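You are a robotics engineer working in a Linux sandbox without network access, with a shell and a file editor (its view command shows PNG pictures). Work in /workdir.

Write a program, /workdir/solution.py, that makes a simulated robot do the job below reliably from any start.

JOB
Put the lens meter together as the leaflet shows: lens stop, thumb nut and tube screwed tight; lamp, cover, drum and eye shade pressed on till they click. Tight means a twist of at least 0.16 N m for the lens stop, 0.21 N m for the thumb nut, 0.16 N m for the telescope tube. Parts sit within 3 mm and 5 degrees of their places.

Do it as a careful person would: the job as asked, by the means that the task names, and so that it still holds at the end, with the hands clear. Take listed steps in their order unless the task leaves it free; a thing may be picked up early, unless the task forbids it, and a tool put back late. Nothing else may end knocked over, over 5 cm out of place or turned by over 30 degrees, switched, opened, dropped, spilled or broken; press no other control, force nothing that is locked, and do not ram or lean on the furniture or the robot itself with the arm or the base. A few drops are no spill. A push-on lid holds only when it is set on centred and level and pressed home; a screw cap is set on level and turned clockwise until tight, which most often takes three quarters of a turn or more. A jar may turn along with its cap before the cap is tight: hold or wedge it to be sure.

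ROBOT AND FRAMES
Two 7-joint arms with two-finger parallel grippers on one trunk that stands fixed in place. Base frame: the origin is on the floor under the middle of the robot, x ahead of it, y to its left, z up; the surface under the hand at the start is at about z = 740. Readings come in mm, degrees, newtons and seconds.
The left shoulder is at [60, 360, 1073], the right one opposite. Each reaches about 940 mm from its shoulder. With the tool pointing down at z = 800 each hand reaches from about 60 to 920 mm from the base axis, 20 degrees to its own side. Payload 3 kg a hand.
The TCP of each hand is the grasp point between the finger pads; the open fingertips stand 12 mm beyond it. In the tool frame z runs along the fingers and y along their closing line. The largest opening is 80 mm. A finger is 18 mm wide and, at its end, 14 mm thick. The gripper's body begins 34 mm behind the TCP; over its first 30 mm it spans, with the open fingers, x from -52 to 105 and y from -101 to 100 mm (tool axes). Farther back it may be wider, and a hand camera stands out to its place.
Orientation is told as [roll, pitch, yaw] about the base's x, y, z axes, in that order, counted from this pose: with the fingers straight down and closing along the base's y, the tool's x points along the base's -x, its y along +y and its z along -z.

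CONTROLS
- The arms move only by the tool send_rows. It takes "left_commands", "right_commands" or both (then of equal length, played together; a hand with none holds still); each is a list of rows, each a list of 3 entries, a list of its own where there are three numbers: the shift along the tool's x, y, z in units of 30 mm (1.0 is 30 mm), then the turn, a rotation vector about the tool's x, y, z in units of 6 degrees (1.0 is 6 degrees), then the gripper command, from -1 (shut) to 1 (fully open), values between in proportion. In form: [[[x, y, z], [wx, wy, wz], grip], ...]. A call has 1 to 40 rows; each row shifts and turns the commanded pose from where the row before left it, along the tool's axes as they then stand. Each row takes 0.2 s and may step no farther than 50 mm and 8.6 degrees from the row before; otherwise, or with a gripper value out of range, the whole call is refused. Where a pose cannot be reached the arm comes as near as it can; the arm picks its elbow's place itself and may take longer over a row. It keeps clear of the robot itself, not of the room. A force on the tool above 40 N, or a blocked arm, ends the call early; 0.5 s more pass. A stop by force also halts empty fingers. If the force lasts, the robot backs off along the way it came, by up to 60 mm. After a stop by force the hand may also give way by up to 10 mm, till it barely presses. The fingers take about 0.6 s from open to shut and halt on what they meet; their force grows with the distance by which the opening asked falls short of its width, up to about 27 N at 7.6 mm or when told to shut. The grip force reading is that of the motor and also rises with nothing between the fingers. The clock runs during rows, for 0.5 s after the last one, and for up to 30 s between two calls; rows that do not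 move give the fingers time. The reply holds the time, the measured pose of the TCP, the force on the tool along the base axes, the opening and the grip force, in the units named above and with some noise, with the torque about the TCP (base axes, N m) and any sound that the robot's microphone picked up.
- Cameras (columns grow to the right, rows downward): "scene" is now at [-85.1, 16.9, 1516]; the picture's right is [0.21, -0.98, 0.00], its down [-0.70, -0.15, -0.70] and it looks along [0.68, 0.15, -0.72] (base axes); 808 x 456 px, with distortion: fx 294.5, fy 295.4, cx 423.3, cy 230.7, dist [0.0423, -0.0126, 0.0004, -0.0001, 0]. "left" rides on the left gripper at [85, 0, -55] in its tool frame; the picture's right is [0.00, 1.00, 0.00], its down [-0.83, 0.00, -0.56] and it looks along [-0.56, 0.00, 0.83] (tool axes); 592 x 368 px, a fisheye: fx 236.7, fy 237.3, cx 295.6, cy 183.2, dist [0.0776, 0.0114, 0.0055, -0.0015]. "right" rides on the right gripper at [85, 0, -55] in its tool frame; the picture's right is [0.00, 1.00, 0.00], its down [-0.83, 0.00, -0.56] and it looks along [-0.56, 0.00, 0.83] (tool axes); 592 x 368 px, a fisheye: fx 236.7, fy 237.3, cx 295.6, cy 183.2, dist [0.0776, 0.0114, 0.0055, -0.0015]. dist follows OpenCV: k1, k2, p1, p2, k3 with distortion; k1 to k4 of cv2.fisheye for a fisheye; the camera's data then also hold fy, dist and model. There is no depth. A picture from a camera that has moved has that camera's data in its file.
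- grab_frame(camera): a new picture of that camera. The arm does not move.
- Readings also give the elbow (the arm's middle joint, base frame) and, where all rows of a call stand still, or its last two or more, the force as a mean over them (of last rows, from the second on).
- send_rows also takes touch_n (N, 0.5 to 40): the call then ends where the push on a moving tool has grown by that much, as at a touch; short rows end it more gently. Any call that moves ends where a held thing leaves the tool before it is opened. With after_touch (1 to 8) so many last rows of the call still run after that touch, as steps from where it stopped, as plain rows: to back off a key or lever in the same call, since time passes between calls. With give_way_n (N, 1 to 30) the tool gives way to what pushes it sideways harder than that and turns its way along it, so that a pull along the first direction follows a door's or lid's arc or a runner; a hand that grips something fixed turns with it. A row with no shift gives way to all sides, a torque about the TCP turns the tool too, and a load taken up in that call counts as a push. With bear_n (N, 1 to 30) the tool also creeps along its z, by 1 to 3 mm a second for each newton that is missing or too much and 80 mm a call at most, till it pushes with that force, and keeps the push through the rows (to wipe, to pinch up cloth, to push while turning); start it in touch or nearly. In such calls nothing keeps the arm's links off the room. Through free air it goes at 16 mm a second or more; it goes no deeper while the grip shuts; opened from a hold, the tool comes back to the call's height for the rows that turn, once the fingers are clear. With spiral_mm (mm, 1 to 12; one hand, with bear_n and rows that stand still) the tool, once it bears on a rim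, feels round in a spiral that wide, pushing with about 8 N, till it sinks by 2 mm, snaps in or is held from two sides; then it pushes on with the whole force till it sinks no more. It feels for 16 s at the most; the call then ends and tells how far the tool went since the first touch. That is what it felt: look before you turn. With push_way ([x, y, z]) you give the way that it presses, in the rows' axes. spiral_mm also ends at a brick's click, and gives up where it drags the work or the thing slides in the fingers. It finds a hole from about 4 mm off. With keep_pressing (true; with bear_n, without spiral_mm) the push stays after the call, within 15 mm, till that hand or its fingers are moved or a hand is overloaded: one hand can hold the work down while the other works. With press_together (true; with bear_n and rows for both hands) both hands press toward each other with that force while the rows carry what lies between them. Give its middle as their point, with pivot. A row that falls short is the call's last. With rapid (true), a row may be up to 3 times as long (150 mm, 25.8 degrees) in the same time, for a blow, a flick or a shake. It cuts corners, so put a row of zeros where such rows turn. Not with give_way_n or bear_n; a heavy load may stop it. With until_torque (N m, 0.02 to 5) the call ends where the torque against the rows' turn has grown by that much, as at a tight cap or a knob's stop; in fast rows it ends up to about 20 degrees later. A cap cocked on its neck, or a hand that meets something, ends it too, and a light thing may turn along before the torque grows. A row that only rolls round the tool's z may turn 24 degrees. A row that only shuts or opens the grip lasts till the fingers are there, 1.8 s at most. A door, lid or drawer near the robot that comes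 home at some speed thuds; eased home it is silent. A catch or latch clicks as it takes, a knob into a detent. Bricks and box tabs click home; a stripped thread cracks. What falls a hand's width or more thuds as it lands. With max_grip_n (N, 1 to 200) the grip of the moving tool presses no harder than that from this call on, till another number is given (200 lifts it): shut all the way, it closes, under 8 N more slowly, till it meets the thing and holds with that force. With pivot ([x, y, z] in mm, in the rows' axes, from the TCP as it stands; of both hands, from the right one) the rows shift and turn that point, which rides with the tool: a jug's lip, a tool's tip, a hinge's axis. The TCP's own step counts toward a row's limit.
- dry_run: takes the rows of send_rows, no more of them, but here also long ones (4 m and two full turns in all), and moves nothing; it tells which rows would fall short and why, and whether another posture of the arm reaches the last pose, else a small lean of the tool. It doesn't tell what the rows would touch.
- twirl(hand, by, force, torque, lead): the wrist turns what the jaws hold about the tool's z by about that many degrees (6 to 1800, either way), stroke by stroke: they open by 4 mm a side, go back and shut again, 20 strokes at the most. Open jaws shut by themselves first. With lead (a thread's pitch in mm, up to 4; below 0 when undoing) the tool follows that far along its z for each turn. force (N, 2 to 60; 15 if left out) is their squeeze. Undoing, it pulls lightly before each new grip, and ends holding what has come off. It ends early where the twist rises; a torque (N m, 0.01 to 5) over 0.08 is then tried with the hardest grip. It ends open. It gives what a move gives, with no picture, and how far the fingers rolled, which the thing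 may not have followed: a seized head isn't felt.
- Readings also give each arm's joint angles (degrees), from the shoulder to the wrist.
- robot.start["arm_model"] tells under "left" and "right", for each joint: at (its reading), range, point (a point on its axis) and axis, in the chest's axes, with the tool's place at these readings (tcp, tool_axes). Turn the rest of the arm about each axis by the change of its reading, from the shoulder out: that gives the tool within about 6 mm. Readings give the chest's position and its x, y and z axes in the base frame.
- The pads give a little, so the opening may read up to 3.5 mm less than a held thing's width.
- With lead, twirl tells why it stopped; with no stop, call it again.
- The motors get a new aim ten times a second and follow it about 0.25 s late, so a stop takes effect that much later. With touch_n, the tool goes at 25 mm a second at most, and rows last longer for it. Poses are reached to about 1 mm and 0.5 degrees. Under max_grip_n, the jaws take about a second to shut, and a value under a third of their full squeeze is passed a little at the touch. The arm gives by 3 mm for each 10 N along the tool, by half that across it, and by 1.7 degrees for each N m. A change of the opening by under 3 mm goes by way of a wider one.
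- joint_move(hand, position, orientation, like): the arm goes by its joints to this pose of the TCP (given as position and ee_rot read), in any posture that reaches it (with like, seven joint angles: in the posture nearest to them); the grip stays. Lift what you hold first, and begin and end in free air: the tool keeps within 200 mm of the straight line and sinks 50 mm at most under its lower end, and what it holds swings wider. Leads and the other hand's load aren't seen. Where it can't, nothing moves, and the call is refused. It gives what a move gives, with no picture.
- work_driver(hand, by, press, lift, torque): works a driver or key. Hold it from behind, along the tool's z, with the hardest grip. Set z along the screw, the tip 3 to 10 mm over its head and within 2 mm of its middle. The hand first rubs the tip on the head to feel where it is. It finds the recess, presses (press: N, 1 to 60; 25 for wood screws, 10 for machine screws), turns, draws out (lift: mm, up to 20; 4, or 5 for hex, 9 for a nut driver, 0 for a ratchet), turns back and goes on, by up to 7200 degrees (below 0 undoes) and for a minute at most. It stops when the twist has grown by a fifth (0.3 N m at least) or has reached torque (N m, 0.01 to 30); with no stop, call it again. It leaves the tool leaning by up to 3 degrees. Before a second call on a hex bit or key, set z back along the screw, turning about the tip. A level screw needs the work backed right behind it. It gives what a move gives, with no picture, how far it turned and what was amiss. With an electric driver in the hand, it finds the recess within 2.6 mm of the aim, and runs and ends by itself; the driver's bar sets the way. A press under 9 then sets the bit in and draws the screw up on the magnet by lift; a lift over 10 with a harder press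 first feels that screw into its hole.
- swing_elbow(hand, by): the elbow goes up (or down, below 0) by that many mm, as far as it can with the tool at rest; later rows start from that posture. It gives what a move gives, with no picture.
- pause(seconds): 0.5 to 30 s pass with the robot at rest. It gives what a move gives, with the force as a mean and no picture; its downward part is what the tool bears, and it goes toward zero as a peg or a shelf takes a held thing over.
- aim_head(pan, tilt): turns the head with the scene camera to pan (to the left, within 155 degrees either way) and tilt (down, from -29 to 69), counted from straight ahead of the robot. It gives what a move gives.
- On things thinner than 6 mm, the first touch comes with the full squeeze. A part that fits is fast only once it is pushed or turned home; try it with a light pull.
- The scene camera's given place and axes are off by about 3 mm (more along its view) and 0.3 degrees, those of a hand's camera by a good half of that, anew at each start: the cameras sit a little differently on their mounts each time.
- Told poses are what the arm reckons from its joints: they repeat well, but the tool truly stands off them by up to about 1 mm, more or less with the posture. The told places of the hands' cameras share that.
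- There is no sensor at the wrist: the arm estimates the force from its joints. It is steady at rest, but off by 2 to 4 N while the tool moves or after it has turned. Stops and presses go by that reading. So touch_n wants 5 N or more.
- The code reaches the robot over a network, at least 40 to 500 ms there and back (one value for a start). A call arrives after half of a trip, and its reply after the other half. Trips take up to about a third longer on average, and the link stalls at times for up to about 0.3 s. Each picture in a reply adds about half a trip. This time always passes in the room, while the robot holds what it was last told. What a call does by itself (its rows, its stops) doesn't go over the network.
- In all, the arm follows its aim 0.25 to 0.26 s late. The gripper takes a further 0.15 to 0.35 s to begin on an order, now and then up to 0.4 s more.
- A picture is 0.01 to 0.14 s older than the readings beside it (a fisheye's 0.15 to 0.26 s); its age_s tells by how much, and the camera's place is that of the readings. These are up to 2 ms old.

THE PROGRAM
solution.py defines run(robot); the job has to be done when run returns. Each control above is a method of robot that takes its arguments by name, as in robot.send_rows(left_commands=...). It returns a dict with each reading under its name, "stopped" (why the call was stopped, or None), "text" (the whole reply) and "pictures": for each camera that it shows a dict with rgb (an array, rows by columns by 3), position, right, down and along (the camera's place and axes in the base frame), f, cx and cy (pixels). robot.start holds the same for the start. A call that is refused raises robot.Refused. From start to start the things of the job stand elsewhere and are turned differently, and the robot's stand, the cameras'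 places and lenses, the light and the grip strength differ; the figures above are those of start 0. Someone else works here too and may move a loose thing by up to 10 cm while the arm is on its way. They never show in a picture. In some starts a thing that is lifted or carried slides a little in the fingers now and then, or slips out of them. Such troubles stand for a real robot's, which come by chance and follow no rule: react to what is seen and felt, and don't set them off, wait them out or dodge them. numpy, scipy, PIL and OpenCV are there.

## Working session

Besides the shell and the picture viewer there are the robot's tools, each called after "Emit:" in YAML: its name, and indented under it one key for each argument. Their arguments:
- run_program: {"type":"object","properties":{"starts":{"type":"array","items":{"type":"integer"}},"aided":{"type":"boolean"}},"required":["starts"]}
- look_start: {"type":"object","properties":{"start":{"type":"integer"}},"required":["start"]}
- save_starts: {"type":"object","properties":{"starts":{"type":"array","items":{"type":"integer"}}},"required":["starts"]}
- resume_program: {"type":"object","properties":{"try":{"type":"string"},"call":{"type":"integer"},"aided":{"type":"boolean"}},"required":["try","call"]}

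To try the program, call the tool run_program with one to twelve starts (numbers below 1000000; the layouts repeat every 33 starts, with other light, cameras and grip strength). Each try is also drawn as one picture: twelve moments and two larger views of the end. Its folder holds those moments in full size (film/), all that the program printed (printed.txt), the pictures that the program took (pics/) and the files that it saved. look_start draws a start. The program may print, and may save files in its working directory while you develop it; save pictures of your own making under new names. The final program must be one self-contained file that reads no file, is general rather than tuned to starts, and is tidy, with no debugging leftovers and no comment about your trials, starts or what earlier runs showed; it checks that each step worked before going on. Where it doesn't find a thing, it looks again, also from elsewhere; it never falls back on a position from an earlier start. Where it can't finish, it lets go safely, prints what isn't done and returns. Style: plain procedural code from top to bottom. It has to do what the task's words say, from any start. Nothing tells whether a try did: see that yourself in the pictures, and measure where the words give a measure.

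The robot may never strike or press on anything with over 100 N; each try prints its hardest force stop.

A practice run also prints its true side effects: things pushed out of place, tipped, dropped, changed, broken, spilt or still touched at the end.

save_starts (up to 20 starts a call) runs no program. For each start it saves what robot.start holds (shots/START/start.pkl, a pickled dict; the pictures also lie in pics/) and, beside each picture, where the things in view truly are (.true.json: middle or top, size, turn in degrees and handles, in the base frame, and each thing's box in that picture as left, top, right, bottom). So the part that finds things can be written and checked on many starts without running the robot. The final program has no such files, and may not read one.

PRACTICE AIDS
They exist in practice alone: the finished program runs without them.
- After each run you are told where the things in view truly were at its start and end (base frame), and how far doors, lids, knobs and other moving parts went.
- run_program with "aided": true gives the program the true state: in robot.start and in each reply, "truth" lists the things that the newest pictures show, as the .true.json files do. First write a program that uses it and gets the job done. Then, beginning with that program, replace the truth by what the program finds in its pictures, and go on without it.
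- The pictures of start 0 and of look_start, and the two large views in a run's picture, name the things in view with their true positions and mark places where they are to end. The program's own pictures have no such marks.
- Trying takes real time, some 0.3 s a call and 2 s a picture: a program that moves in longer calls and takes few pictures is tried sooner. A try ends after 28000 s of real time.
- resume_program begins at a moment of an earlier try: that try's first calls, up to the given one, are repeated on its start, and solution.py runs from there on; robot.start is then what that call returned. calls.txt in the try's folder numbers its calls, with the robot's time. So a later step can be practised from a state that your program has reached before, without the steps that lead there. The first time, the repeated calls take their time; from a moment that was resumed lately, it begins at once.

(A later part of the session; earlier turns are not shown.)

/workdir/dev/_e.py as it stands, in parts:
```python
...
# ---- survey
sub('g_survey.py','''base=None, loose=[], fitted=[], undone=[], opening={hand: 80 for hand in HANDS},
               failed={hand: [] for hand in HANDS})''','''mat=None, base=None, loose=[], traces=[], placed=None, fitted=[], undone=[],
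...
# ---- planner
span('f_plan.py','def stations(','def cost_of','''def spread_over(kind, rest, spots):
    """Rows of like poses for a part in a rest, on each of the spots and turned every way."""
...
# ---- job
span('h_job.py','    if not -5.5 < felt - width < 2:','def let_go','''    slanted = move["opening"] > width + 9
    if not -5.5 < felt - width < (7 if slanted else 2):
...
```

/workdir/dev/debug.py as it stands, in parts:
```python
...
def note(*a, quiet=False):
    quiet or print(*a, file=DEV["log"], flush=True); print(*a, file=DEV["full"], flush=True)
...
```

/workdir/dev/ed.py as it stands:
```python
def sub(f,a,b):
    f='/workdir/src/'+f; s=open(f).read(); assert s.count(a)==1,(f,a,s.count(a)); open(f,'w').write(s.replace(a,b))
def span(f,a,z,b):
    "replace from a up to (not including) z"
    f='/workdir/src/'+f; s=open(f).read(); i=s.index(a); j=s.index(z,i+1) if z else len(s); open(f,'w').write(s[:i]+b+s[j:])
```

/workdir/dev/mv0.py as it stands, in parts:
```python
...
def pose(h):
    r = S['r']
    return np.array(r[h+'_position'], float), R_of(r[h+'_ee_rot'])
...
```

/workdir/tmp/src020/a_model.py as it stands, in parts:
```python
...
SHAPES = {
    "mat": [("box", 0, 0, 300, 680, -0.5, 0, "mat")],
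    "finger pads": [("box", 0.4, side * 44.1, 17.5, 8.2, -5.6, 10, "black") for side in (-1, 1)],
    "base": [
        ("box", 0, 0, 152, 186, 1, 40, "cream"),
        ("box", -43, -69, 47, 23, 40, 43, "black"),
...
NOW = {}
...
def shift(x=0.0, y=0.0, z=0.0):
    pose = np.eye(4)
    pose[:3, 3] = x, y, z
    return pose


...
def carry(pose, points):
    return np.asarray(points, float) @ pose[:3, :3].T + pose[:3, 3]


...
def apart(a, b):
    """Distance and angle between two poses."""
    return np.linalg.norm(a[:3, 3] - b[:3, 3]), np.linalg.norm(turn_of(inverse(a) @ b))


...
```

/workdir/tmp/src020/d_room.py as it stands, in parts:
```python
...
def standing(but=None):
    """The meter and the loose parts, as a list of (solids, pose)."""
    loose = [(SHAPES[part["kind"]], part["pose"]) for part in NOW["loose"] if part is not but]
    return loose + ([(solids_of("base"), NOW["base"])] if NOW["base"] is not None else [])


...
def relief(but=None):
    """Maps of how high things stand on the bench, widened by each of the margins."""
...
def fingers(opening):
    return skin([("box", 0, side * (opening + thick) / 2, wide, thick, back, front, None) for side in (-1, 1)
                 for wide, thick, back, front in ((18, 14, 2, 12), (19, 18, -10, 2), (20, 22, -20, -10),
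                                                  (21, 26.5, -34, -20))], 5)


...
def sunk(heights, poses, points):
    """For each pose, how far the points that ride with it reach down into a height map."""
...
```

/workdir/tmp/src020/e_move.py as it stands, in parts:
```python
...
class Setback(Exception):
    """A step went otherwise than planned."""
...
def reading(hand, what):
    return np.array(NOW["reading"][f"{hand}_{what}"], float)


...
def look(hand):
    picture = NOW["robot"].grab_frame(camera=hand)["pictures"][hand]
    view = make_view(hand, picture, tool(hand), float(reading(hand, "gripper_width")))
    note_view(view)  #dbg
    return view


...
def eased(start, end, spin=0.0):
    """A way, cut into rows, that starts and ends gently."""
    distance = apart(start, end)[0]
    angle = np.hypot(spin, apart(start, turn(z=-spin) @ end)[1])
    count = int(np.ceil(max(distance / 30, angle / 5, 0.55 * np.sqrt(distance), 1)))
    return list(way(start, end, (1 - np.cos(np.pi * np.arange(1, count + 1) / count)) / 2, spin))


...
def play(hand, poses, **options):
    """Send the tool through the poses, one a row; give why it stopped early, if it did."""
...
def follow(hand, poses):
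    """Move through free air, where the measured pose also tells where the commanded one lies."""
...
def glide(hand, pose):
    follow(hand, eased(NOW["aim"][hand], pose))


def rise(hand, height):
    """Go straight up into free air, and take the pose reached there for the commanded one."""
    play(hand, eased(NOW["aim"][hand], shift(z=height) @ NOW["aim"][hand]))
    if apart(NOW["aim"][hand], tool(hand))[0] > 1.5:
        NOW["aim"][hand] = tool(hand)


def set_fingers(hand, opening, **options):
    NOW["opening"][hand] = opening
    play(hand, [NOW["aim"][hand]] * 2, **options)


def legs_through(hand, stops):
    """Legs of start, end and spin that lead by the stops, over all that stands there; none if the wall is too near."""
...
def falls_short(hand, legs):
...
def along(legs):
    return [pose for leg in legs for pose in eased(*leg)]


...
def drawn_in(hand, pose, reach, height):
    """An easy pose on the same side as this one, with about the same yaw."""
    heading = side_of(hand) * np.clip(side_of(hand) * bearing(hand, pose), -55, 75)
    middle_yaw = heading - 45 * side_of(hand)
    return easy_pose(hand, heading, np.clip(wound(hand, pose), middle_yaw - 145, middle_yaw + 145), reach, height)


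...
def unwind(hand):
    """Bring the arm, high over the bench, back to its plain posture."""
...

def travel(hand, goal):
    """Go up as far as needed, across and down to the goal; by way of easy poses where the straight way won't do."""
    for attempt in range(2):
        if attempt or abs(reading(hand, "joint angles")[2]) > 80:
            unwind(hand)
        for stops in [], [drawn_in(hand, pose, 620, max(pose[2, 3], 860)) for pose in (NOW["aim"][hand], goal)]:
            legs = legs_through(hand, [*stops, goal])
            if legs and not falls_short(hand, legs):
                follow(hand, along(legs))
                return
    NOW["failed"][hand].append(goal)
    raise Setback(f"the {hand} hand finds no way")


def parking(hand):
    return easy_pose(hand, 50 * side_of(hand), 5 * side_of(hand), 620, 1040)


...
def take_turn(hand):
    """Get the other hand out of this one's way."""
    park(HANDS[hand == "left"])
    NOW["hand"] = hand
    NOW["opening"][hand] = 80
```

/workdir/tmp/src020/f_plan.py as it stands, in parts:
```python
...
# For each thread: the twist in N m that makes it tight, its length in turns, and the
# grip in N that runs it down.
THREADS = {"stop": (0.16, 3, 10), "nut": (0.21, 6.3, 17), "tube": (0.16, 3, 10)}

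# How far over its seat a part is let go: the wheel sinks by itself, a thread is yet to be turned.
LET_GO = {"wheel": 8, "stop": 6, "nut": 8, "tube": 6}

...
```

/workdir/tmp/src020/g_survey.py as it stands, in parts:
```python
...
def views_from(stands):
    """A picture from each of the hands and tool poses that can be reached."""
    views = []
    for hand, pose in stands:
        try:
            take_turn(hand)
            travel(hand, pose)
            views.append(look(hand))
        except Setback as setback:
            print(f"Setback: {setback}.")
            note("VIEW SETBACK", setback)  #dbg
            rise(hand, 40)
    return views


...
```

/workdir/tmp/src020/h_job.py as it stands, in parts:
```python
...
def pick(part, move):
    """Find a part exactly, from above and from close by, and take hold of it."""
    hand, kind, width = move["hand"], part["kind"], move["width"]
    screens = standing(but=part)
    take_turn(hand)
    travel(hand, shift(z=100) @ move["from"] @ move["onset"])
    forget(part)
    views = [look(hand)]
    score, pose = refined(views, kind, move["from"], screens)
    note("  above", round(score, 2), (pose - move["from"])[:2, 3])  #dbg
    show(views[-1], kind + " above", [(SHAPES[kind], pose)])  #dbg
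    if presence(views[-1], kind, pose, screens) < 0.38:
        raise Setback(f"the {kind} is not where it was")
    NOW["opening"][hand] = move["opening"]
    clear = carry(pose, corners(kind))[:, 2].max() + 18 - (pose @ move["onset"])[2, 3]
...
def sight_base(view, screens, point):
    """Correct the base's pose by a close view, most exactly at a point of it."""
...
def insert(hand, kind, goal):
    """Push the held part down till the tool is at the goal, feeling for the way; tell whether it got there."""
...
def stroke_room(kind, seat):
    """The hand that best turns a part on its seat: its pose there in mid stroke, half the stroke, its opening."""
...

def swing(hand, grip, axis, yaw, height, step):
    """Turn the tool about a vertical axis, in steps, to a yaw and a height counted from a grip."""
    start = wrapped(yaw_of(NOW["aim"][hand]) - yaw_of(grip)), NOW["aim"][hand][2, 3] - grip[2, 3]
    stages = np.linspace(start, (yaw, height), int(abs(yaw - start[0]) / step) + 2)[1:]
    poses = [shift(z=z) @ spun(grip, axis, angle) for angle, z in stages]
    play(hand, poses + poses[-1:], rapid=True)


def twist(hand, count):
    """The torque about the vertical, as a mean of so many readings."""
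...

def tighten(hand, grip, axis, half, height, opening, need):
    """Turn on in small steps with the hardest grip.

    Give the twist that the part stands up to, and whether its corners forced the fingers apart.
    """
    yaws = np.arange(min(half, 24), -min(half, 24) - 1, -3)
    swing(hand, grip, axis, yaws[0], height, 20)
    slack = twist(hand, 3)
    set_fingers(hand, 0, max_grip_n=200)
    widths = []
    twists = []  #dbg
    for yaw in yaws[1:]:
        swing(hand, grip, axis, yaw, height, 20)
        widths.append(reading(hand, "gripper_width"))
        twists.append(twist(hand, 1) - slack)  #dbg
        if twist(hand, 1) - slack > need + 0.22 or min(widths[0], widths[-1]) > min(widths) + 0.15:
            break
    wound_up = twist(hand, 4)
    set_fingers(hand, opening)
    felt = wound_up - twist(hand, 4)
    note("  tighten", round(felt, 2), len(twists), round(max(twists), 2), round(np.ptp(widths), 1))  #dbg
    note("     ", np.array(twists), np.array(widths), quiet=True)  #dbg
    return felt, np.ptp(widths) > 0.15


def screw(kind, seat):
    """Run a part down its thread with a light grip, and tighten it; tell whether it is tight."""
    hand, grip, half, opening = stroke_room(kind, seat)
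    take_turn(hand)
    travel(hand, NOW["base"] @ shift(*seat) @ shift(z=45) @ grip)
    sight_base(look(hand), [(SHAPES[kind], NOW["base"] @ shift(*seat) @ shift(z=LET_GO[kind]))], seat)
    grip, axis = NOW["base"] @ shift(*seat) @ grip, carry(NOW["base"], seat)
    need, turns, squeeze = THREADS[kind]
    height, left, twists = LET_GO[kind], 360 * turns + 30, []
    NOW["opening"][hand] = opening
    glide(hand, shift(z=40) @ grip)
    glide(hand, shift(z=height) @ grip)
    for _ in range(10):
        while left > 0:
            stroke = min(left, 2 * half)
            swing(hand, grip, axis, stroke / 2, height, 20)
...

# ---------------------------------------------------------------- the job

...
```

```bash
cd /workdir; python - <<'E'
import sys; sys.path.insert(0,'dev')
from ed import *
span('e_move.py','def travel(','def parking(','''def travel(hand, goal, opening=None):
    """Go up as far as needed, across and down to the goal; by way of easy poses where the straight way won't do.

    The fingers take the new opening once they are clear of everything.
    """
    for attempt in range(2):
        if attempt or abs(reading(hand, "joint angles")[2]) > 80:
            unwind(hand)
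        for stops in [], [drawn_in(hand, pose, 620, max(pose[2, 3], 860)) for pose in (NOW["aim"][hand], goal)]:
            legs = legs_through(hand, [*stops, goal])
            if legs and not falls_short(hand, legs):
                if opening and opening != NOW["opening"][hand]:
                    play(hand, eased(*legs.pop(0)))
                    NOW["opening"][hand] = opening
                follow(hand, along(legs))
                return
    NOW["failed"][hand].append(goal)
    raise Setback(f"the {hand} hand finds no way")


''')
sub('e_move.py','''    NOW["hand"] = hand
    NOW["opening"][hand] = 80
''','''    NOW["hand"] = hand
''')
sub('g_survey.py','travel(hand, pose)','travel(hand, pose, 80)')
sub('h_job.py','''    screens = standing(but=part)
    take_turn(hand)
    travel(hand, shift(z=100) @ move["from"] @ move["onset"])
''','''    screens, above = standing(but=part), shift(z=100) @ move["from"] @ move["onset"]
    take_turn(hand)
    travel(hand, above, 80 if sunk(relief()[-1], [above], fingers(80))[0] < -10 else move["opening"])
''')
sub('h_job.py','''    NOW["opening"][hand] = opening
    travel(hand, shift(z=40) @ goal)
''','''    travel(hand, shift(z=40) @ goal, opening)
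''')
span('h_job.py','def tighten(','# ---------------------------------------------------------------- the job','''def tighten(hand, grip, axis, half, height, opening, need):
    """Turn on in small steps with the hardest grip.

    Give the twist that the part stands up to, and whether it stood still while its corners forced the fingers apart.
    """
    yaws = np.arange(min(half, 24), -min(half, 24) - 1, -3)
    swing(hand, grip, axis, yaws[0], height)
    slack = twist(hand, 3)
    set_fingers(hand, 0, max_grip_n=200)
    widths = []
    twists = []  #dbg
    for yaw in yaws[1:]:
        swing(hand, grip, axis, yaw, height)
        widths.append(reading(hand, "gripper_width"))
        twists.append(twist(hand, 1) - slack)  #dbg
        if twist(hand, 1) - slack > need + 0.27 or widths[-1] > min(widths) + 0.55:
            break
    wound_up = twist(hand, 4)
    set_fingers(hand, opening)
    felt = wound_up - twist(hand, 4)
    note("  tighten", round(felt, 2), len(twists), round(max(twists), 2), round(widths[-1] - min(widths), 1))  #dbg
    note("     ", np.array(twists), np.array(widths), quiet=True)  #dbg
    return felt, widths[-1] > min(widths) + 0.55


def screw(kind, seat):
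    """Run a part down its thread with a light grip, and tighten it; tell whether it is tight.

    Brisk strokes twist harder than slow ones. So a part that stands still before the twist reads
    well over the need gets brisk strokes with a firm grip, and has to stand still after them too.
    """
    hand, grip, half, opening = stroke_room(kind, seat)
    take_turn(hand)
    travel(hand, NOW["base"] @ shift(*seat) @ shift(z=45) @ grip, opening)
    sight_base(look(hand), [(SHAPES[kind], NOW["base"] @ shift(*seat) @ shift(z=LET_GO[kind]))], seat)
    grip, axis = NOW["base"] @ shift(*seat) @ grip, carry(NOW["base"], seat)
    need, turns, light, firm = THREADS[kind]
    height, left, stood = LET_GO[kind], 360 * turns + 30, False
    glide(hand, shift(z=40) @ grip)
    glide(hand, shift(z=height) @ grip)
    for _ in range(8):
        count = int(np.ceil(left / 2 / half))
        for stroke in [left / count] * count:
            swing(hand, grip, axis, stroke / 2, height)
            set_fingers(hand, 0, max_grip_n=firm if stood else light)
            height = max(0, height - LET_GO[kind] / turns * stroke / 360)
            swing(hand, grip, axis, -stroke / 2, height - 0.6, 24 if stood else 15)
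            set_fingers(hand, opening, max_grip_n=200)
        felt, stands = tighten(hand, grip, axis, half, height, opening, need)
        tight = felt > need + 0.15 or (stood and stands)
        if tight:
            break
        left, stood = 600 if stands else 240, stands
    rise(hand, 45)
    return tight


''')
sub('h_job.py','def swing(hand, grip, axis, yaw, height, step):','def swing(hand, grip, axis, yaw, height, step=20):')
sub('f_plan.py','''# grip in N that runs it down.
THREADS = {"stop": (0.16, 3, 10), "nut": (0.21, 6.3, 17), "tube": (0.16, 3, 10)}''','''# grips in N that run it down and that finish it.
THREADS = {"stop": (0.16, 3, 10, 15), "nut": (0.21, 6.3, 17, 32), "tube": (0.16, 3, 10, 15)}''')
sub('f_plan.py','''# How far over its seat a part is let go: the wheel sinks by itself, a thread is yet to be turned.
LET_GO = {"wheel": 8, "stop": 6, "nut": 8, "tube": 6}''','''# How far over its seat a part is let go: a thread is yet to be turned, and the others sink
# by themselves. The shade is pressed on only afterwards, since the eyepiece under it is loose.
LET_GO = {"wheel": 8, "stop": 6, "nut": 8, "tube": 6, "shade": 2.5}''')
E
sed -n '/^def insert/,/^def put/p' src/h_job.py; awk '/^wheel #/{f=1} /^cover #/{f=0} f' runs/020_start*/log.txt | grep "down\|spiral" | tr '\n' ' '; grep -h "seated" runs/020_start24/log.txt | tail -5
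```

```text
def insert(hand, kind, goal):
    """Push the held part down till the tool is at the goal, feeling for the way; tell whether it got there."""
    NOW["heard"] = ""
    beyond = 0 if kind == "wheel" else 7 if kind in PRESSED or kind in THREADS else 3
    push(hand, tool(hand)[2, 3] - goal[2, 3] + beyond, 7)
    note("  down", (tool(hand) - goal)[:3, 3])  #dbg
    if tool(hand)[2, 3] > goal[2, 3] + (0 if kind == "tube" else 5 if kind in PRESSED else 2.4) and not clicked():
        play(hand, [NOW["aim"][hand]] * 5, bear_n=8, spiral_mm=3, push_way=(-goal[2, :3]).tolist())
        relax(hand)
        note("  spiral", (tool(hand) - goal)[:3, 3])  #dbg
    if kind in PRESSED and not clicked() and tool(hand)[2, 3] < goal[2, 3] + 5:
        push(hand, 10, 16, 1.2)
        note("  press", (tool(hand) - goal)[:3, 3])  #dbg
    return clicked() or tool(hand)[2, 3] < goal[2, 3] + 2.7


def put(move, seat, entry):
  down [ 0.24 -0.48  0.06]   down [ 0.33 -0.52  1.19]   down [-0.38  0.41  0.31]   down [ 0.23 -0.48  0.27]   down [ 0.17 -0.87  0.44]   down [-0.1  -0.02  1.48]   down [ 0.04 -0.3   0.13]   down [ 0.8  -0.19  0.41]   down [ 0.2  -0.45  0.58]   down [-0.29  0.11 -0.02]   down [0.58 0.33 0.2 ]   down [-0.85 -0.04  0.12]   seated 0.74 0.74 0.79 [ 0.  -0.7  0. ]
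  seated 0.75 0.75 0.92 [ 0.7  0.7 -1. ]
  seated 0.77 0.77 0.92 [0.7 0.  0.5]
  seated 0.82 0.82 0.92 [ 0.7  0.  -0.5]
  seated 0.16 0.16 0.92 [-0.7  0.7 -2.5]
```

```bash
cd /workdir && wc -l src/*.py
```

```text
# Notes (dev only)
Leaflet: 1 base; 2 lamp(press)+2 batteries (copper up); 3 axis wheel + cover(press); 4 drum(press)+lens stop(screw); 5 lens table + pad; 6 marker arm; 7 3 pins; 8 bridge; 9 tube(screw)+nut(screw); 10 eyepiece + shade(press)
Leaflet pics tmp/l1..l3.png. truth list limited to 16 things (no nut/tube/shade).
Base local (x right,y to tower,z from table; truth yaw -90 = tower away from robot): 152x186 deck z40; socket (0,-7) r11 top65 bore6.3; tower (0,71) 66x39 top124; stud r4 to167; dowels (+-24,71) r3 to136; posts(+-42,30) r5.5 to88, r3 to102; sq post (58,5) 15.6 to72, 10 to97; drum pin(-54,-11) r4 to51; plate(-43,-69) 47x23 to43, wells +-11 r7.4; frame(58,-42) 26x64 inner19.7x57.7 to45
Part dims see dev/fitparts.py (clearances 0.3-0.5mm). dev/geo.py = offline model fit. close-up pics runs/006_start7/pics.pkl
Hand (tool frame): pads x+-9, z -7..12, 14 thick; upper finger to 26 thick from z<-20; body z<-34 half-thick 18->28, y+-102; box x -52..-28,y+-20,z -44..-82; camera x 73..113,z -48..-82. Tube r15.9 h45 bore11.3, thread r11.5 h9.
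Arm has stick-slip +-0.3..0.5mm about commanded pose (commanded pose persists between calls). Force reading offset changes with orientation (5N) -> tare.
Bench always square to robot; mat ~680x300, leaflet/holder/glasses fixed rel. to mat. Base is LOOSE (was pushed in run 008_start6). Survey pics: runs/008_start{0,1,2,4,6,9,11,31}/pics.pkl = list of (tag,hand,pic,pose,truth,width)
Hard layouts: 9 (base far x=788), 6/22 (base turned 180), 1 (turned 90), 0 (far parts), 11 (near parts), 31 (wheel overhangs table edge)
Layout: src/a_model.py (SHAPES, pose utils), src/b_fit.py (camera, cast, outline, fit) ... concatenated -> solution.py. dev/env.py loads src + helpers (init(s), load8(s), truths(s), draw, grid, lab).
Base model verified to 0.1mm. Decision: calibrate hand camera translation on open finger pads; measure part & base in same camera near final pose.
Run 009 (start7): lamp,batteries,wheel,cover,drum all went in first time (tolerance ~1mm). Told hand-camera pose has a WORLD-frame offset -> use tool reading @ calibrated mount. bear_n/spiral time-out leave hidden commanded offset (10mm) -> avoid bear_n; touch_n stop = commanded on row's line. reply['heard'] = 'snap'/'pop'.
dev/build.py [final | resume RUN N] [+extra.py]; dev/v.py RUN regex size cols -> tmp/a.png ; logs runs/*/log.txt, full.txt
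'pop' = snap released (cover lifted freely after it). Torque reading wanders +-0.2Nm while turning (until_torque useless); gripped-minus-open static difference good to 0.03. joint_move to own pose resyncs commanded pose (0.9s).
Stop: lead 2mm, rests at z58.5, home z53 after ~1050deg; 12N grip slips at ~0.27Nm. Table OK at first go. Fingertip press 6N gave 'snap' on cover.
Planner NONE cases (hand body vs base/leaflet): 5,6,11,12,18,20,22,25,29 arm; 8,14 pad; 10 cover; 11 drum; 21 battery/table; 24,25,29 pin; 29,30 table; 25 eyepiece (dev/t8.py S.. ; dev/t11.py S:kind draws). Ideas: shallow grips, skewed grips, roll, push, move base.
  183 src/a_model.py
  233 src/b_fit.py
  371 src/c_find.py
  176 src/d_room.py
  212 src/e_move.py
  225 src/f_plan.py
  203 src/g_survey.py
  407 src/h_job.py
 2010 total
```

```bash
cd /workdir && cat src/h_job.py
```

```text
# ---------------------------------------------------------------- picking up and laying down


def pick(part, move):
    """Find a part exactly, from above and from close by, and take hold of it."""
    hand, kind, width = move["hand"], part["kind"], move["width"]
    screens, above = standing(but=part), shift(z=100) @ move["from"] @ move["onset"]
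    take_turn(hand)
    travel(hand, above, 80 if sunk(relief()[-1], [above], fingers(80))[0] < -10 else move["opening"])
    forget(part)
    views = [look(hand)]
    score, pose = refined(views, kind, move["from"], screens)
    note("  above", round(score, 2), (pose - move["from"])[:2, 3])  #dbg
    show(views[-1], kind + " above", [(SHAPES[kind], pose)])  #dbg
    if presence(views[-1], kind, pose, screens) < 0.38:
        raise Setback(f"the {kind} is not where it was")
    NOW["opening"][hand] = move["opening"]
    clear = carry(pose, corners(kind))[:, 2].max() + 18 - (pose @ move["onset"])[2, 3]
    glide(hand, shift(z=clear) @ pose @ move["onset"])
    views.append(look(hand))
    slack = [3, 3, 0.05, 0, 0, 0 if even(kind, pose) else 5]
    old = pose  #dbg
    pose = fit(SHAPES[kind], pose, views, slack, (4, 3, 2, 1.5), screens=screens)[0]
    note("  near", round(presence(views[-1], kind, pose, screens), 2), (pose - old)[:2, 3])  #dbg
    show(views[-1], kind + " near", [(SHAPES[kind], pose)])  #dbg
    if presence(views[-1], kind, pose, screens) < 0.3:
        raise Setback(f"the {kind} is not where it was")
    glide(hand, shift(z=clear - 2) @ pose @ move["onset"])
    if push(hand, clear - 2, 9, 4) and tool(hand)[2, 3] > (pose @ move["onset"])[2, 3] + 2:
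        NOW["failed"][hand].append(tool(hand))
        raise Setback(f"the hand met something on its way to the {kind}")
    set_fingers(hand, 0, max_grip_n=200)
    off, felt = inverse(tool(hand)) @ pose @ move["onset"], float(reading(hand, "gripper_width"))
    note("  width", felt, "off", off[:3, 3], turn_of(off))  #dbg
    slanted = move["opening"] > width + 9
    if not -5.5 < felt - width < (7 if slanted else 2):
        NOW["failed"][hand].append(tool(hand))
        set_fingers(hand, max(felt, width) + 8)
        raise Setback(f"the fingers did not shut on the {kind} as meant")
    off = shift(off[0, 3], 0, off[2, 3]) @ turn(y=turn_of(off)[1])
    NOW["load"] = {"kind": kind, "width": felt, "held": off @ inverse(move["grip"])}
    if slanted:
        rise(hand, 12)
        view, helds = look(hand), off @ inverse(way(move["grip"], move["onset"], np.linspace(0, 1, 13)))
        scores = [evidence([view], kind, view["tool"] @ held, []) - 0.004 * i for i, held in enumerate(helds)]
        NOW["load"]["held"] = helds[np.argmax(scores)]
        note("  slant", np.array(scores))  #dbg
    show(look(hand), kind + " held", [(SHAPES[kind], tool(hand) @ NOW["load"]["held"])])  #dbg


def let_go(hand):
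    NOW["load"] = None
    relax(hand)
    set_fingers(hand, reading(hand, "gripper_width") + 8)


def lay_down(hand, pose):
    """Lower the held part onto the bench at the pose, and leave it there."""
    kind = NOW["load"]["kind"]
    travel(hand, shift(z=14) @ pose @ inverse(NOW["load"]["held"]))
    push(hand, 14.3, 6)
    let_go(hand)
    NOW["loose"].append({"kind": kind, "pose": pose})
    rise(hand, 50)


def set_aside(hand):
    """Lay the held part on a free spot of the mat, the same way up as it is held."""
    kind, held, maps = NOW["load"]["kind"], NOW["load"]["held"], relief()
    spots = free_spots(kind, maps, MAT_LINES, 3) + free_spots(kind, maps, [-136], 2)
    poses = spread_over(kind, nearest_rest(kind, tool(hand) @ held), spots).reshape(-1, 4, 4)
    costs = trouble(hand, maps, poses @ inverse(held), NOW["load"]["width"] + 8) + np.linspace(0, 5, len(poses))
    if not np.isfinite(costs).any():
        raise Setback(f"there is no room to lay the {kind} down")
    lay_down(hand, poses[costs.argmin()])


# ---------------------------------------------------------------- putting in place


def check_hold(view):
    """See how the part sits in the fingers, and allow for it if it has slid down."""
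    load, at = NOW["load"], view["tool"]
    kind, expected = load["kind"], at @ load["held"]
    ray = unit(carry(load["held"], middle(kind)) - NOW["mount"][view["name"]][:3, 3])
    if at[2, :3] @ ray > -0.87:
        slides = np.arange(0, 10.1, 0.5)
        scores = np.array([evidence([view], kind, shift(z=-slide) @ expected, []) for slide in slides])
        if scores.max() > scores[:2].max() + 0.1:
            expected = shift(z=-slides[scores.argmax()]) @ expected
            note("  SLID", slides[scores.argmax()], scores[0].round(2), scores.max().round(2))  #dbg
    frame = at @ turn(y=np.degrees(np.arctan2(ray[0], ray[2])))
    slack = [2, 0.3, 0.05, 0, 0 if kind in ROUND else 0.5, 0]
    pose = fit(SHAPES[kind], expected, [view], slack, (5, 3, 2, 1.5, 1.5), frame)[0]
    change = inverse(at) @ pose @ inverse(load["held"])  #dbg
    note("  in hand", round(presence(view, kind, pose, []), 2), change[:3, 3], turn_of(change)[1].round(1), view["width"])  #dbg
    show(view, kind + " hold", [(SHAPES[kind], pose)])  #dbg
    if np.any(np.greater(apart(pose, expected), (2.5, 3))) or presence(view, kind, pose, []) < 0.27:
        raise Setback(f"the {kind} sits askew in the fingers")
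    load["held"] = inverse(at) @ pose


def sight_base(view, screens, point):
    """Correct the base's pose by a close view, most exactly at a point of it."""
    frame, start = NOW["base"] @ shift(*point), NOW["base"]
    for reach in (0, 12, 30):
        if reach:
            start = refined([view], "base", NOW["base"], screens, reach)[1]
        start = shift(z=TABLE_Z - start[2, 3]) @ start
        pose, share = fit(solids_of("base"), start, [view], [3, 3, 1, 0.1, 0.1, 2], (6, 4, 3, 2, 1.5), frame, screens)
        change = inverse(frame) @ pose @ inverse(NOW["base"]) @ frame  #dbg
        note("  base", round(share, 2), change[:3, 3], turn_of(change))  #dbg
        show(view, "base", [*screens, (solids_of("base"), pose)])  #dbg
        if share > 0.5 - reach / 400:
            NOW["base"] = shift(*carry(pose, point)) @ turn(z=yaw_of(pose)) @ shift(*np.negative(point))
            return
    raise Setback("the base is not where it was")


def clicked():
    return NOW["heard"].rfind("snap") > NOW["heard"].rfind("pop")


def insert(hand, kind, goal):
    """Push the held part down till the tool is at the goal, feeling for the way; tell whether it got there."""
    NOW["heard"] = ""
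    beyond = 0 if kind == "wheel" else 7 if kind in PRESSED or kind in THREADS else 3
    push(hand, tool(hand)[2, 3] - goal[2, 3] + beyond, 7)
    note("  down", (tool(hand) - goal)[:3, 3])  #dbg
    if tool(hand)[2, 3] > goal[2, 3] + (0 if kind == "tube" else 5 if kind in PRESSED else 2.4) and not clicked():
        play(hand, [NOW["aim"][hand]] * 5, bear_n=8, spiral_mm=3, push_way=(-goal[2, :3]).tolist())
        relax(hand)
        note("  spiral", (tool(hand) - goal)[:3, 3])  #dbg
    if kind in PRESSED and not clicked() and tool(hand)[2, 3] < goal[2, 3] + 5:
        push(hand, 10, 16, 1.2)
        note("  press", (tool(hand) - goal)[:3, 3])  #dbg
    return clicked() or tool(hand)[2, 3] < goal[2, 3] + 2.7


def put(move, seat, entry):
    """Carry the held part over its seat, set it in and let go."""
    hand, load = move["hand"], NOW["load"]
    kind, seated = load["kind"], inverse(NOW["base"]) @ move["to"]
    clear = entry - seated[2, 3]
    travel(hand, shift(z=clear + 12) @ move["to"] @ inverse(load["held"]))
    for twitch in (0, 1, -1):
        view = look(hand)
        check_hold(view)
        sight_base(view, [(SHAPES[kind], view["tool"] @ load["held"])], (*seat[:2], entry))
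        goal = NOW["base"] @ seated @ turn(z=0.6 * twitch) @ inverse(load["held"])
        glide(hand, shift(z=clear + 2.5) @ goal)
        if insert(hand, kind, goal):
            NOW["placed"] = shift(z=-LET_GO.get(kind, 0)) @ seated
            let_go(hand)
            rise(hand, 40)
            return
        rise(hand, goal[2, 3] + clear + 12 - tool(hand)[2, 3])
        glide(hand, shift(z=clear + 12) @ goal)
    NOW["failed"][hand].append(goal)
    raise Setback(f"the {kind} did not go home")


def tamp(kind, seated, force):
    """Press on a part that sits on the meter with the fingertips; give how far it then stands over its seat."""
    leans = np.repeat(np.arange(-48, 49, 8), 4)
    tips = np.array([shift(z=corners(kind)[:, 2].max()) @ turn(z=90 * i) @ turn(y=lean) @ DOWN
                     @ shift(9 * np.sign(lean), 0, -12) for i, lean in enumerate(leans)])
    poses, opening = like_poses(kind, NOW["base"] @ seated), STRADDLE.get(kind, 2)
    costs = holds(relief(), poses[None], tips, np.full(len(tips), opening))[:, :, 0] + abs(leans[:, None]) / 13
    costs[int(NOW["hand"] == "left")] += 2
    if costs.min() == np.inf:
        raise Setback(f"there is no room to press on the {kind}")
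    side, tip, pose = np.unravel_index(costs.argmin(), costs.shape)
    hand, goal = HANDS[side], poses[pose] @ tips[tip]
    take_turn(hand)
    travel(hand, shift(z=40) @ goal, opening)
    push(hand, 44 + 0.3 * force, force)
    relax(hand)
    gap = tool(hand)[2, 3] - goal[2, 3]
    note("  tamp", (tool(hand) - goal)[:3, 3])  #dbg
    rise(hand, 35)
    return gap


# ---------------------------------------------------------------- screwing tight


def stroke_room(kind, seat):
    """The hand that best turns a part on its seat: its pose there in mid stroke, half the stroke, its opening."""
    pose = NOW["base"] @ shift(*seat)
    choices = grips(kind, pose, pose)
    costs = holds(relief(), like_poses(kind, pose)[None], choices["grip"], choices["width"] + 8)[:, :, 0]
    counts = np.arange(2, 18)
    costs = np.array([np.max([np.roll(costs, -i, 2) for i in range(count + 1)], 0) + 30 / count for count in counts])
    costs += 2 * choices["cost"][:, None]
    costs[:, int(NOW["hand"] == "left")] += 2
    if costs.min() == np.inf:
        raise Setback(f"there is no room to turn the {kind}")
    count, hand, grip, first = np.unravel_index(costs.argmin(), costs.shape)
    half = 5 * counts[count]
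    note("  strokes", HANDS[hand], half, "lean", np.degrees(np.arcsin(choices["grip"][grip][2, 0])).round(), "cost", costs.min().round(1))  #dbg
    return HANDS[hand], turn(z=10 * first + half) @ choices["grip"][grip], half, choices["width"][grip] + 8


def swing(hand, grip, axis, yaw, height, step=20):
    """Turn the tool about a vertical axis, in steps, to a yaw and a height counted from a grip."""
    start = wrapped(yaw_of(NOW["aim"][hand]) - yaw_of(grip)), NOW["aim"][hand][2, 3] - grip[2, 3]
    stages = np.linspace(start, (yaw, height), int(abs(yaw - start[0]) / step) + 2)[1:]
    poses = [shift(z=z) @ spun(grip, axis, angle) for angle, z in stages]
    play(hand, poses + poses[-1:], rapid=True)


def twist(hand, count):
    """The torque about the vertical, as a mean of so many readings."""
    torques = [reading(hand, "wrist_torque")[2]]
    for _ in range(count - 1):
        call("pause", seconds=0.5)
        torques.append(reading(hand, "wrist_torque")[2])
    return np.mean(torques)


def tighten(hand, grip, axis, half, height, opening, need):
    """Turn on in small steps with the hardest grip.

    Give the twist that the part stands up to, and whether it stood still while its corners forced the fingers apart.
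    """
    yaws = np.arange(min(half, 24), -min(half, 24) - 1, -3)
    swing(hand, grip, axis, yaws[0], height)
    slack = twist(hand, 3)
    set_fingers(hand, 0, max_grip_n=200)
    widths = []
    twists = []  #dbg
    for yaw in yaws[1:]:
        swing(hand, grip, axis, yaw, height)
        widths.append(reading(hand, "gripper_width"))
        twists.append(twist(hand, 1) - slack)  #dbg
        if twist(hand, 1) - slack > need + 0.27 or widths[-1] > min(widths) + 0.55:
            break
    wound_up = twist(hand, 4)
    set_fingers(hand, opening)
    felt = wound_up - twist(hand, 4)
    note("  tighten", round(felt, 2), len(twists), round(max(twists), 2), round(widths[-1] - min(widths), 1))  #dbg
    note("     ", np.array(twists), np.array(widths), quiet=True)  #dbg
    return felt, widths[-1] > min(widths) + 0.55


def screw(kind, seat):
    """Run a part down its thread with a light grip, and tighten it; tell whether it is tight.

    Brisk strokes twist harder than slow ones. So a part that stands still before the twist reads
    well over the need gets brisk strokes with a firm grip, and has to stand still after them too.
    """
    hand, grip, half, opening = stroke_room(kind, seat)
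    take_turn(hand)
    travel(hand, NOW["base"] @ shift(*seat) @ shift(z=45) @ grip, opening)
    sight_base(look(hand), [(SHAPES[kind], NOW["base"] @ shift(*seat) @ shift(z=LET_GO[kind]))], seat)
    grip, axis = NOW["base"] @ shift(*seat) @ grip, carry(NOW["base"], seat)
    need, turns, light, firm = THREADS[kind]
    height, left, stood = LET_GO[kind], 360 * turns + 30, False
    glide(hand, shift(z=40) @ grip)
    glide(hand, shift(z=height) @ grip)
    for _ in range(8):
        count = int(np.ceil(left / 2 / half))
        for stroke in [left / count] * count:
            swing(hand, grip, axis, stroke / 2, height)
            set_fingers(hand, 0, max_grip_n=firm if stood else light)
            height = max(0, height - LET_GO[kind] / turns * stroke / 360)
            swing(hand, grip, axis, -stroke / 2, height - 0.6, 24 if stood else 15)
            set_fingers(hand, opening, max_grip_n=200)
        felt, stands = tighten(hand, grip, axis, half, height, opening, need)
        tight = felt > need + 0.15 or (stood and stands)
        if tight:
            break
        left, stood = 600 if stands else 240, stands
    rise(hand, 45)
    return tight


# ---------------------------------------------------------------- the job


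def on_seat(kind, pose):
    """Whether the hand that has just let go of a part sees it at this pose on the meter."""
    view, screens = look(NOW["hand"]), [(solids_of("base"), NOW["base"])]
    moves = spread(0.7, 3, np.arange(-3, 12.1, 0.5))
    scores, share = match(view, kind, NOW["base"] @ pose, screens, moves)
    note("  seated", round(scores.max(), 2), round(scores[moves[:, 2] < 3].max(), 2), round(share, 2), moves[scores.argmax()])  #dbg
    show(view, kind + " done", [*screens, (SHAPES[kind], NOW["base"] @ pose)])  #dbg
    return scores[moves[:, 2] < 3].max() > max(0.3, scores.max() - 0.04)


def make_sure(kind, seated):
    """See, or else feel, that a part is home; one that is not is to be looked for and taken up again."""
    if on_seat(kind, seated) and (clicked() or kind not in PRESSED):
        return
    for force in (14, 22, 30) if kind in PRESSED else (9, 9):
        gap = tamp(kind, seated, force)
        if clicked() if kind in PRESSED else abs(gap) < 3:
            return
        if gap < -3:
            break
    if kind in THREADS and gap > 0:
        NOW["undone"].append(f"the {kind} stands {gap:.0f} mm over its seat")
        return
    NOW["placed"] = None
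    NOW["traces"].insert(0, (kind, carry(NOW["base"] @ seated, (0, 0, corners(kind)[:, 2].max()))))
    raise Setback(f"the {kind} is not home")


def next_move(kind, seat):
    """The part of a kind that is easiest to bring to the seat, or else a neighbour in its way, and its move."""
    parts = [part for part in NOW["loose"] if part["kind"] == kind]
    if not parts:
        raise Setback(f"no {kind} is in sight")
    options = [option for option in [(part, plan(part, seat)) for part in parts] if option[1]]
    if options:
        return min(options, key=lambda option: cost_of(option[1]))
    for other in sorted(NOW["loose"], key=lambda other: apart(other["pose"], parts[0]["pose"])[0]):
        if other["kind"] != kind and apart(other["pose"], parts[0]["pose"])[0] < 110:
            move = plan(other, next(step[1] for step in STEPS if step[0] == other["kind"]), due=False)
            if move:
                return other, move
    raise Setback(f"no hand can take the {kind} to its place")


def bring(kind, seat, entry):
    """Get a part of the kind onto its seat."""
    for part in [part for part in NOW["loose"] if part["kind"] == kind and kind not in PRESSED]:
        off = inverse(NOW["base"] @ shift(*seat)) @ like_poses(kind, part["pose"])
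        if any(np.all(np.less(apart(pose, np.eye(4)), (2.5, 6))) for pose in off):
            forget(part)
            NOW["placed"] = shift(*seat)
            return
    for _ in range(5):
        part, move = next_move(kind, seat)
        note_route(part["kind"], move)  #dbg
        pick(part, move)
        if move["seats"]:
            put(move, seat, entry)
            return
        lay_down(move["hand"], move["to"])
    raise Setback(f"no grip was found that takes the {kind} to its place")


def fit_part(kind, seat, entry):
    if NOW["placed"] is None:
        bring(kind, seat, entry)
    tight = kind not in THREADS or screw(kind, seat)
    make_sure(kind, NOW["placed"])
    if not tight:
        NOW["undone"].append(f"the {kind} is not felt to be tight")
    NOW["fitted"].append((kind, seat))
    NOW.update(placed=None, traces=[], failed={hand: [] for hand in HANDS})


def recover():
    """Lay down what the hand still holds, and get it clear."""
    hand = NOW["hand"]
    for _ in range(3):
        with contextlib.suppress(Setback):
            call("pause", seconds=1)
            width = float(reading(hand, "gripper_width"))
            if NOW["load"] and width > 2:
                NOW["load"]["width"] = width
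                set_aside(hand)
            else:
                NOW["load"], NOW["opening"][hand] = None, width
                rise(hand, 50)
            return
    NOW["load"] = None
    push(hand, tool(hand)[2, 3] - TABLE_Z - 14, 7, 4)
    let_go(hand)
    rise(hand, 50)


def assemble():
    for kind, seat, entry in STEPS[len(NOW["fitted"]):]:
        checkpoint(kind)  #dbg
        for attempt in range(7):
            try:
                if attempt:
                    checkpoint("stock")  #dbg
                    take_stock(overview())
                fit_part(kind, seat, entry)
                break
            except Setback as setback:
                print(f"Setback: {setback}.")
                note("SETBACK", DEV["n"], setback)  #dbg
                recover()
        else:
            raise Setback(f"the {kind} could not be fitted")


def run(robot):
    try:
        if not resumed(robot):  #dbg
            survey(wake(robot))
        assemble()
    except Setback as setback:
        print(f"Stopped: {setback}.")
    for hand in HANDS if NOW["mat"] is not None else ():
        with contextlib.suppress(Setback):
            park(hand)
    missing = [f"the {kind} is not fitted" for kind, _, _ in STEPS[len(NOW["fitted"]):]]
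    print("Not done: " + "; ".join(NOW["undone"] + missing) + "." if NOW["undone"] + missing else "All done.")
    note("RESULT", NOW["undone"], len(missing))  #dbg
    final_look()  #dbg
```

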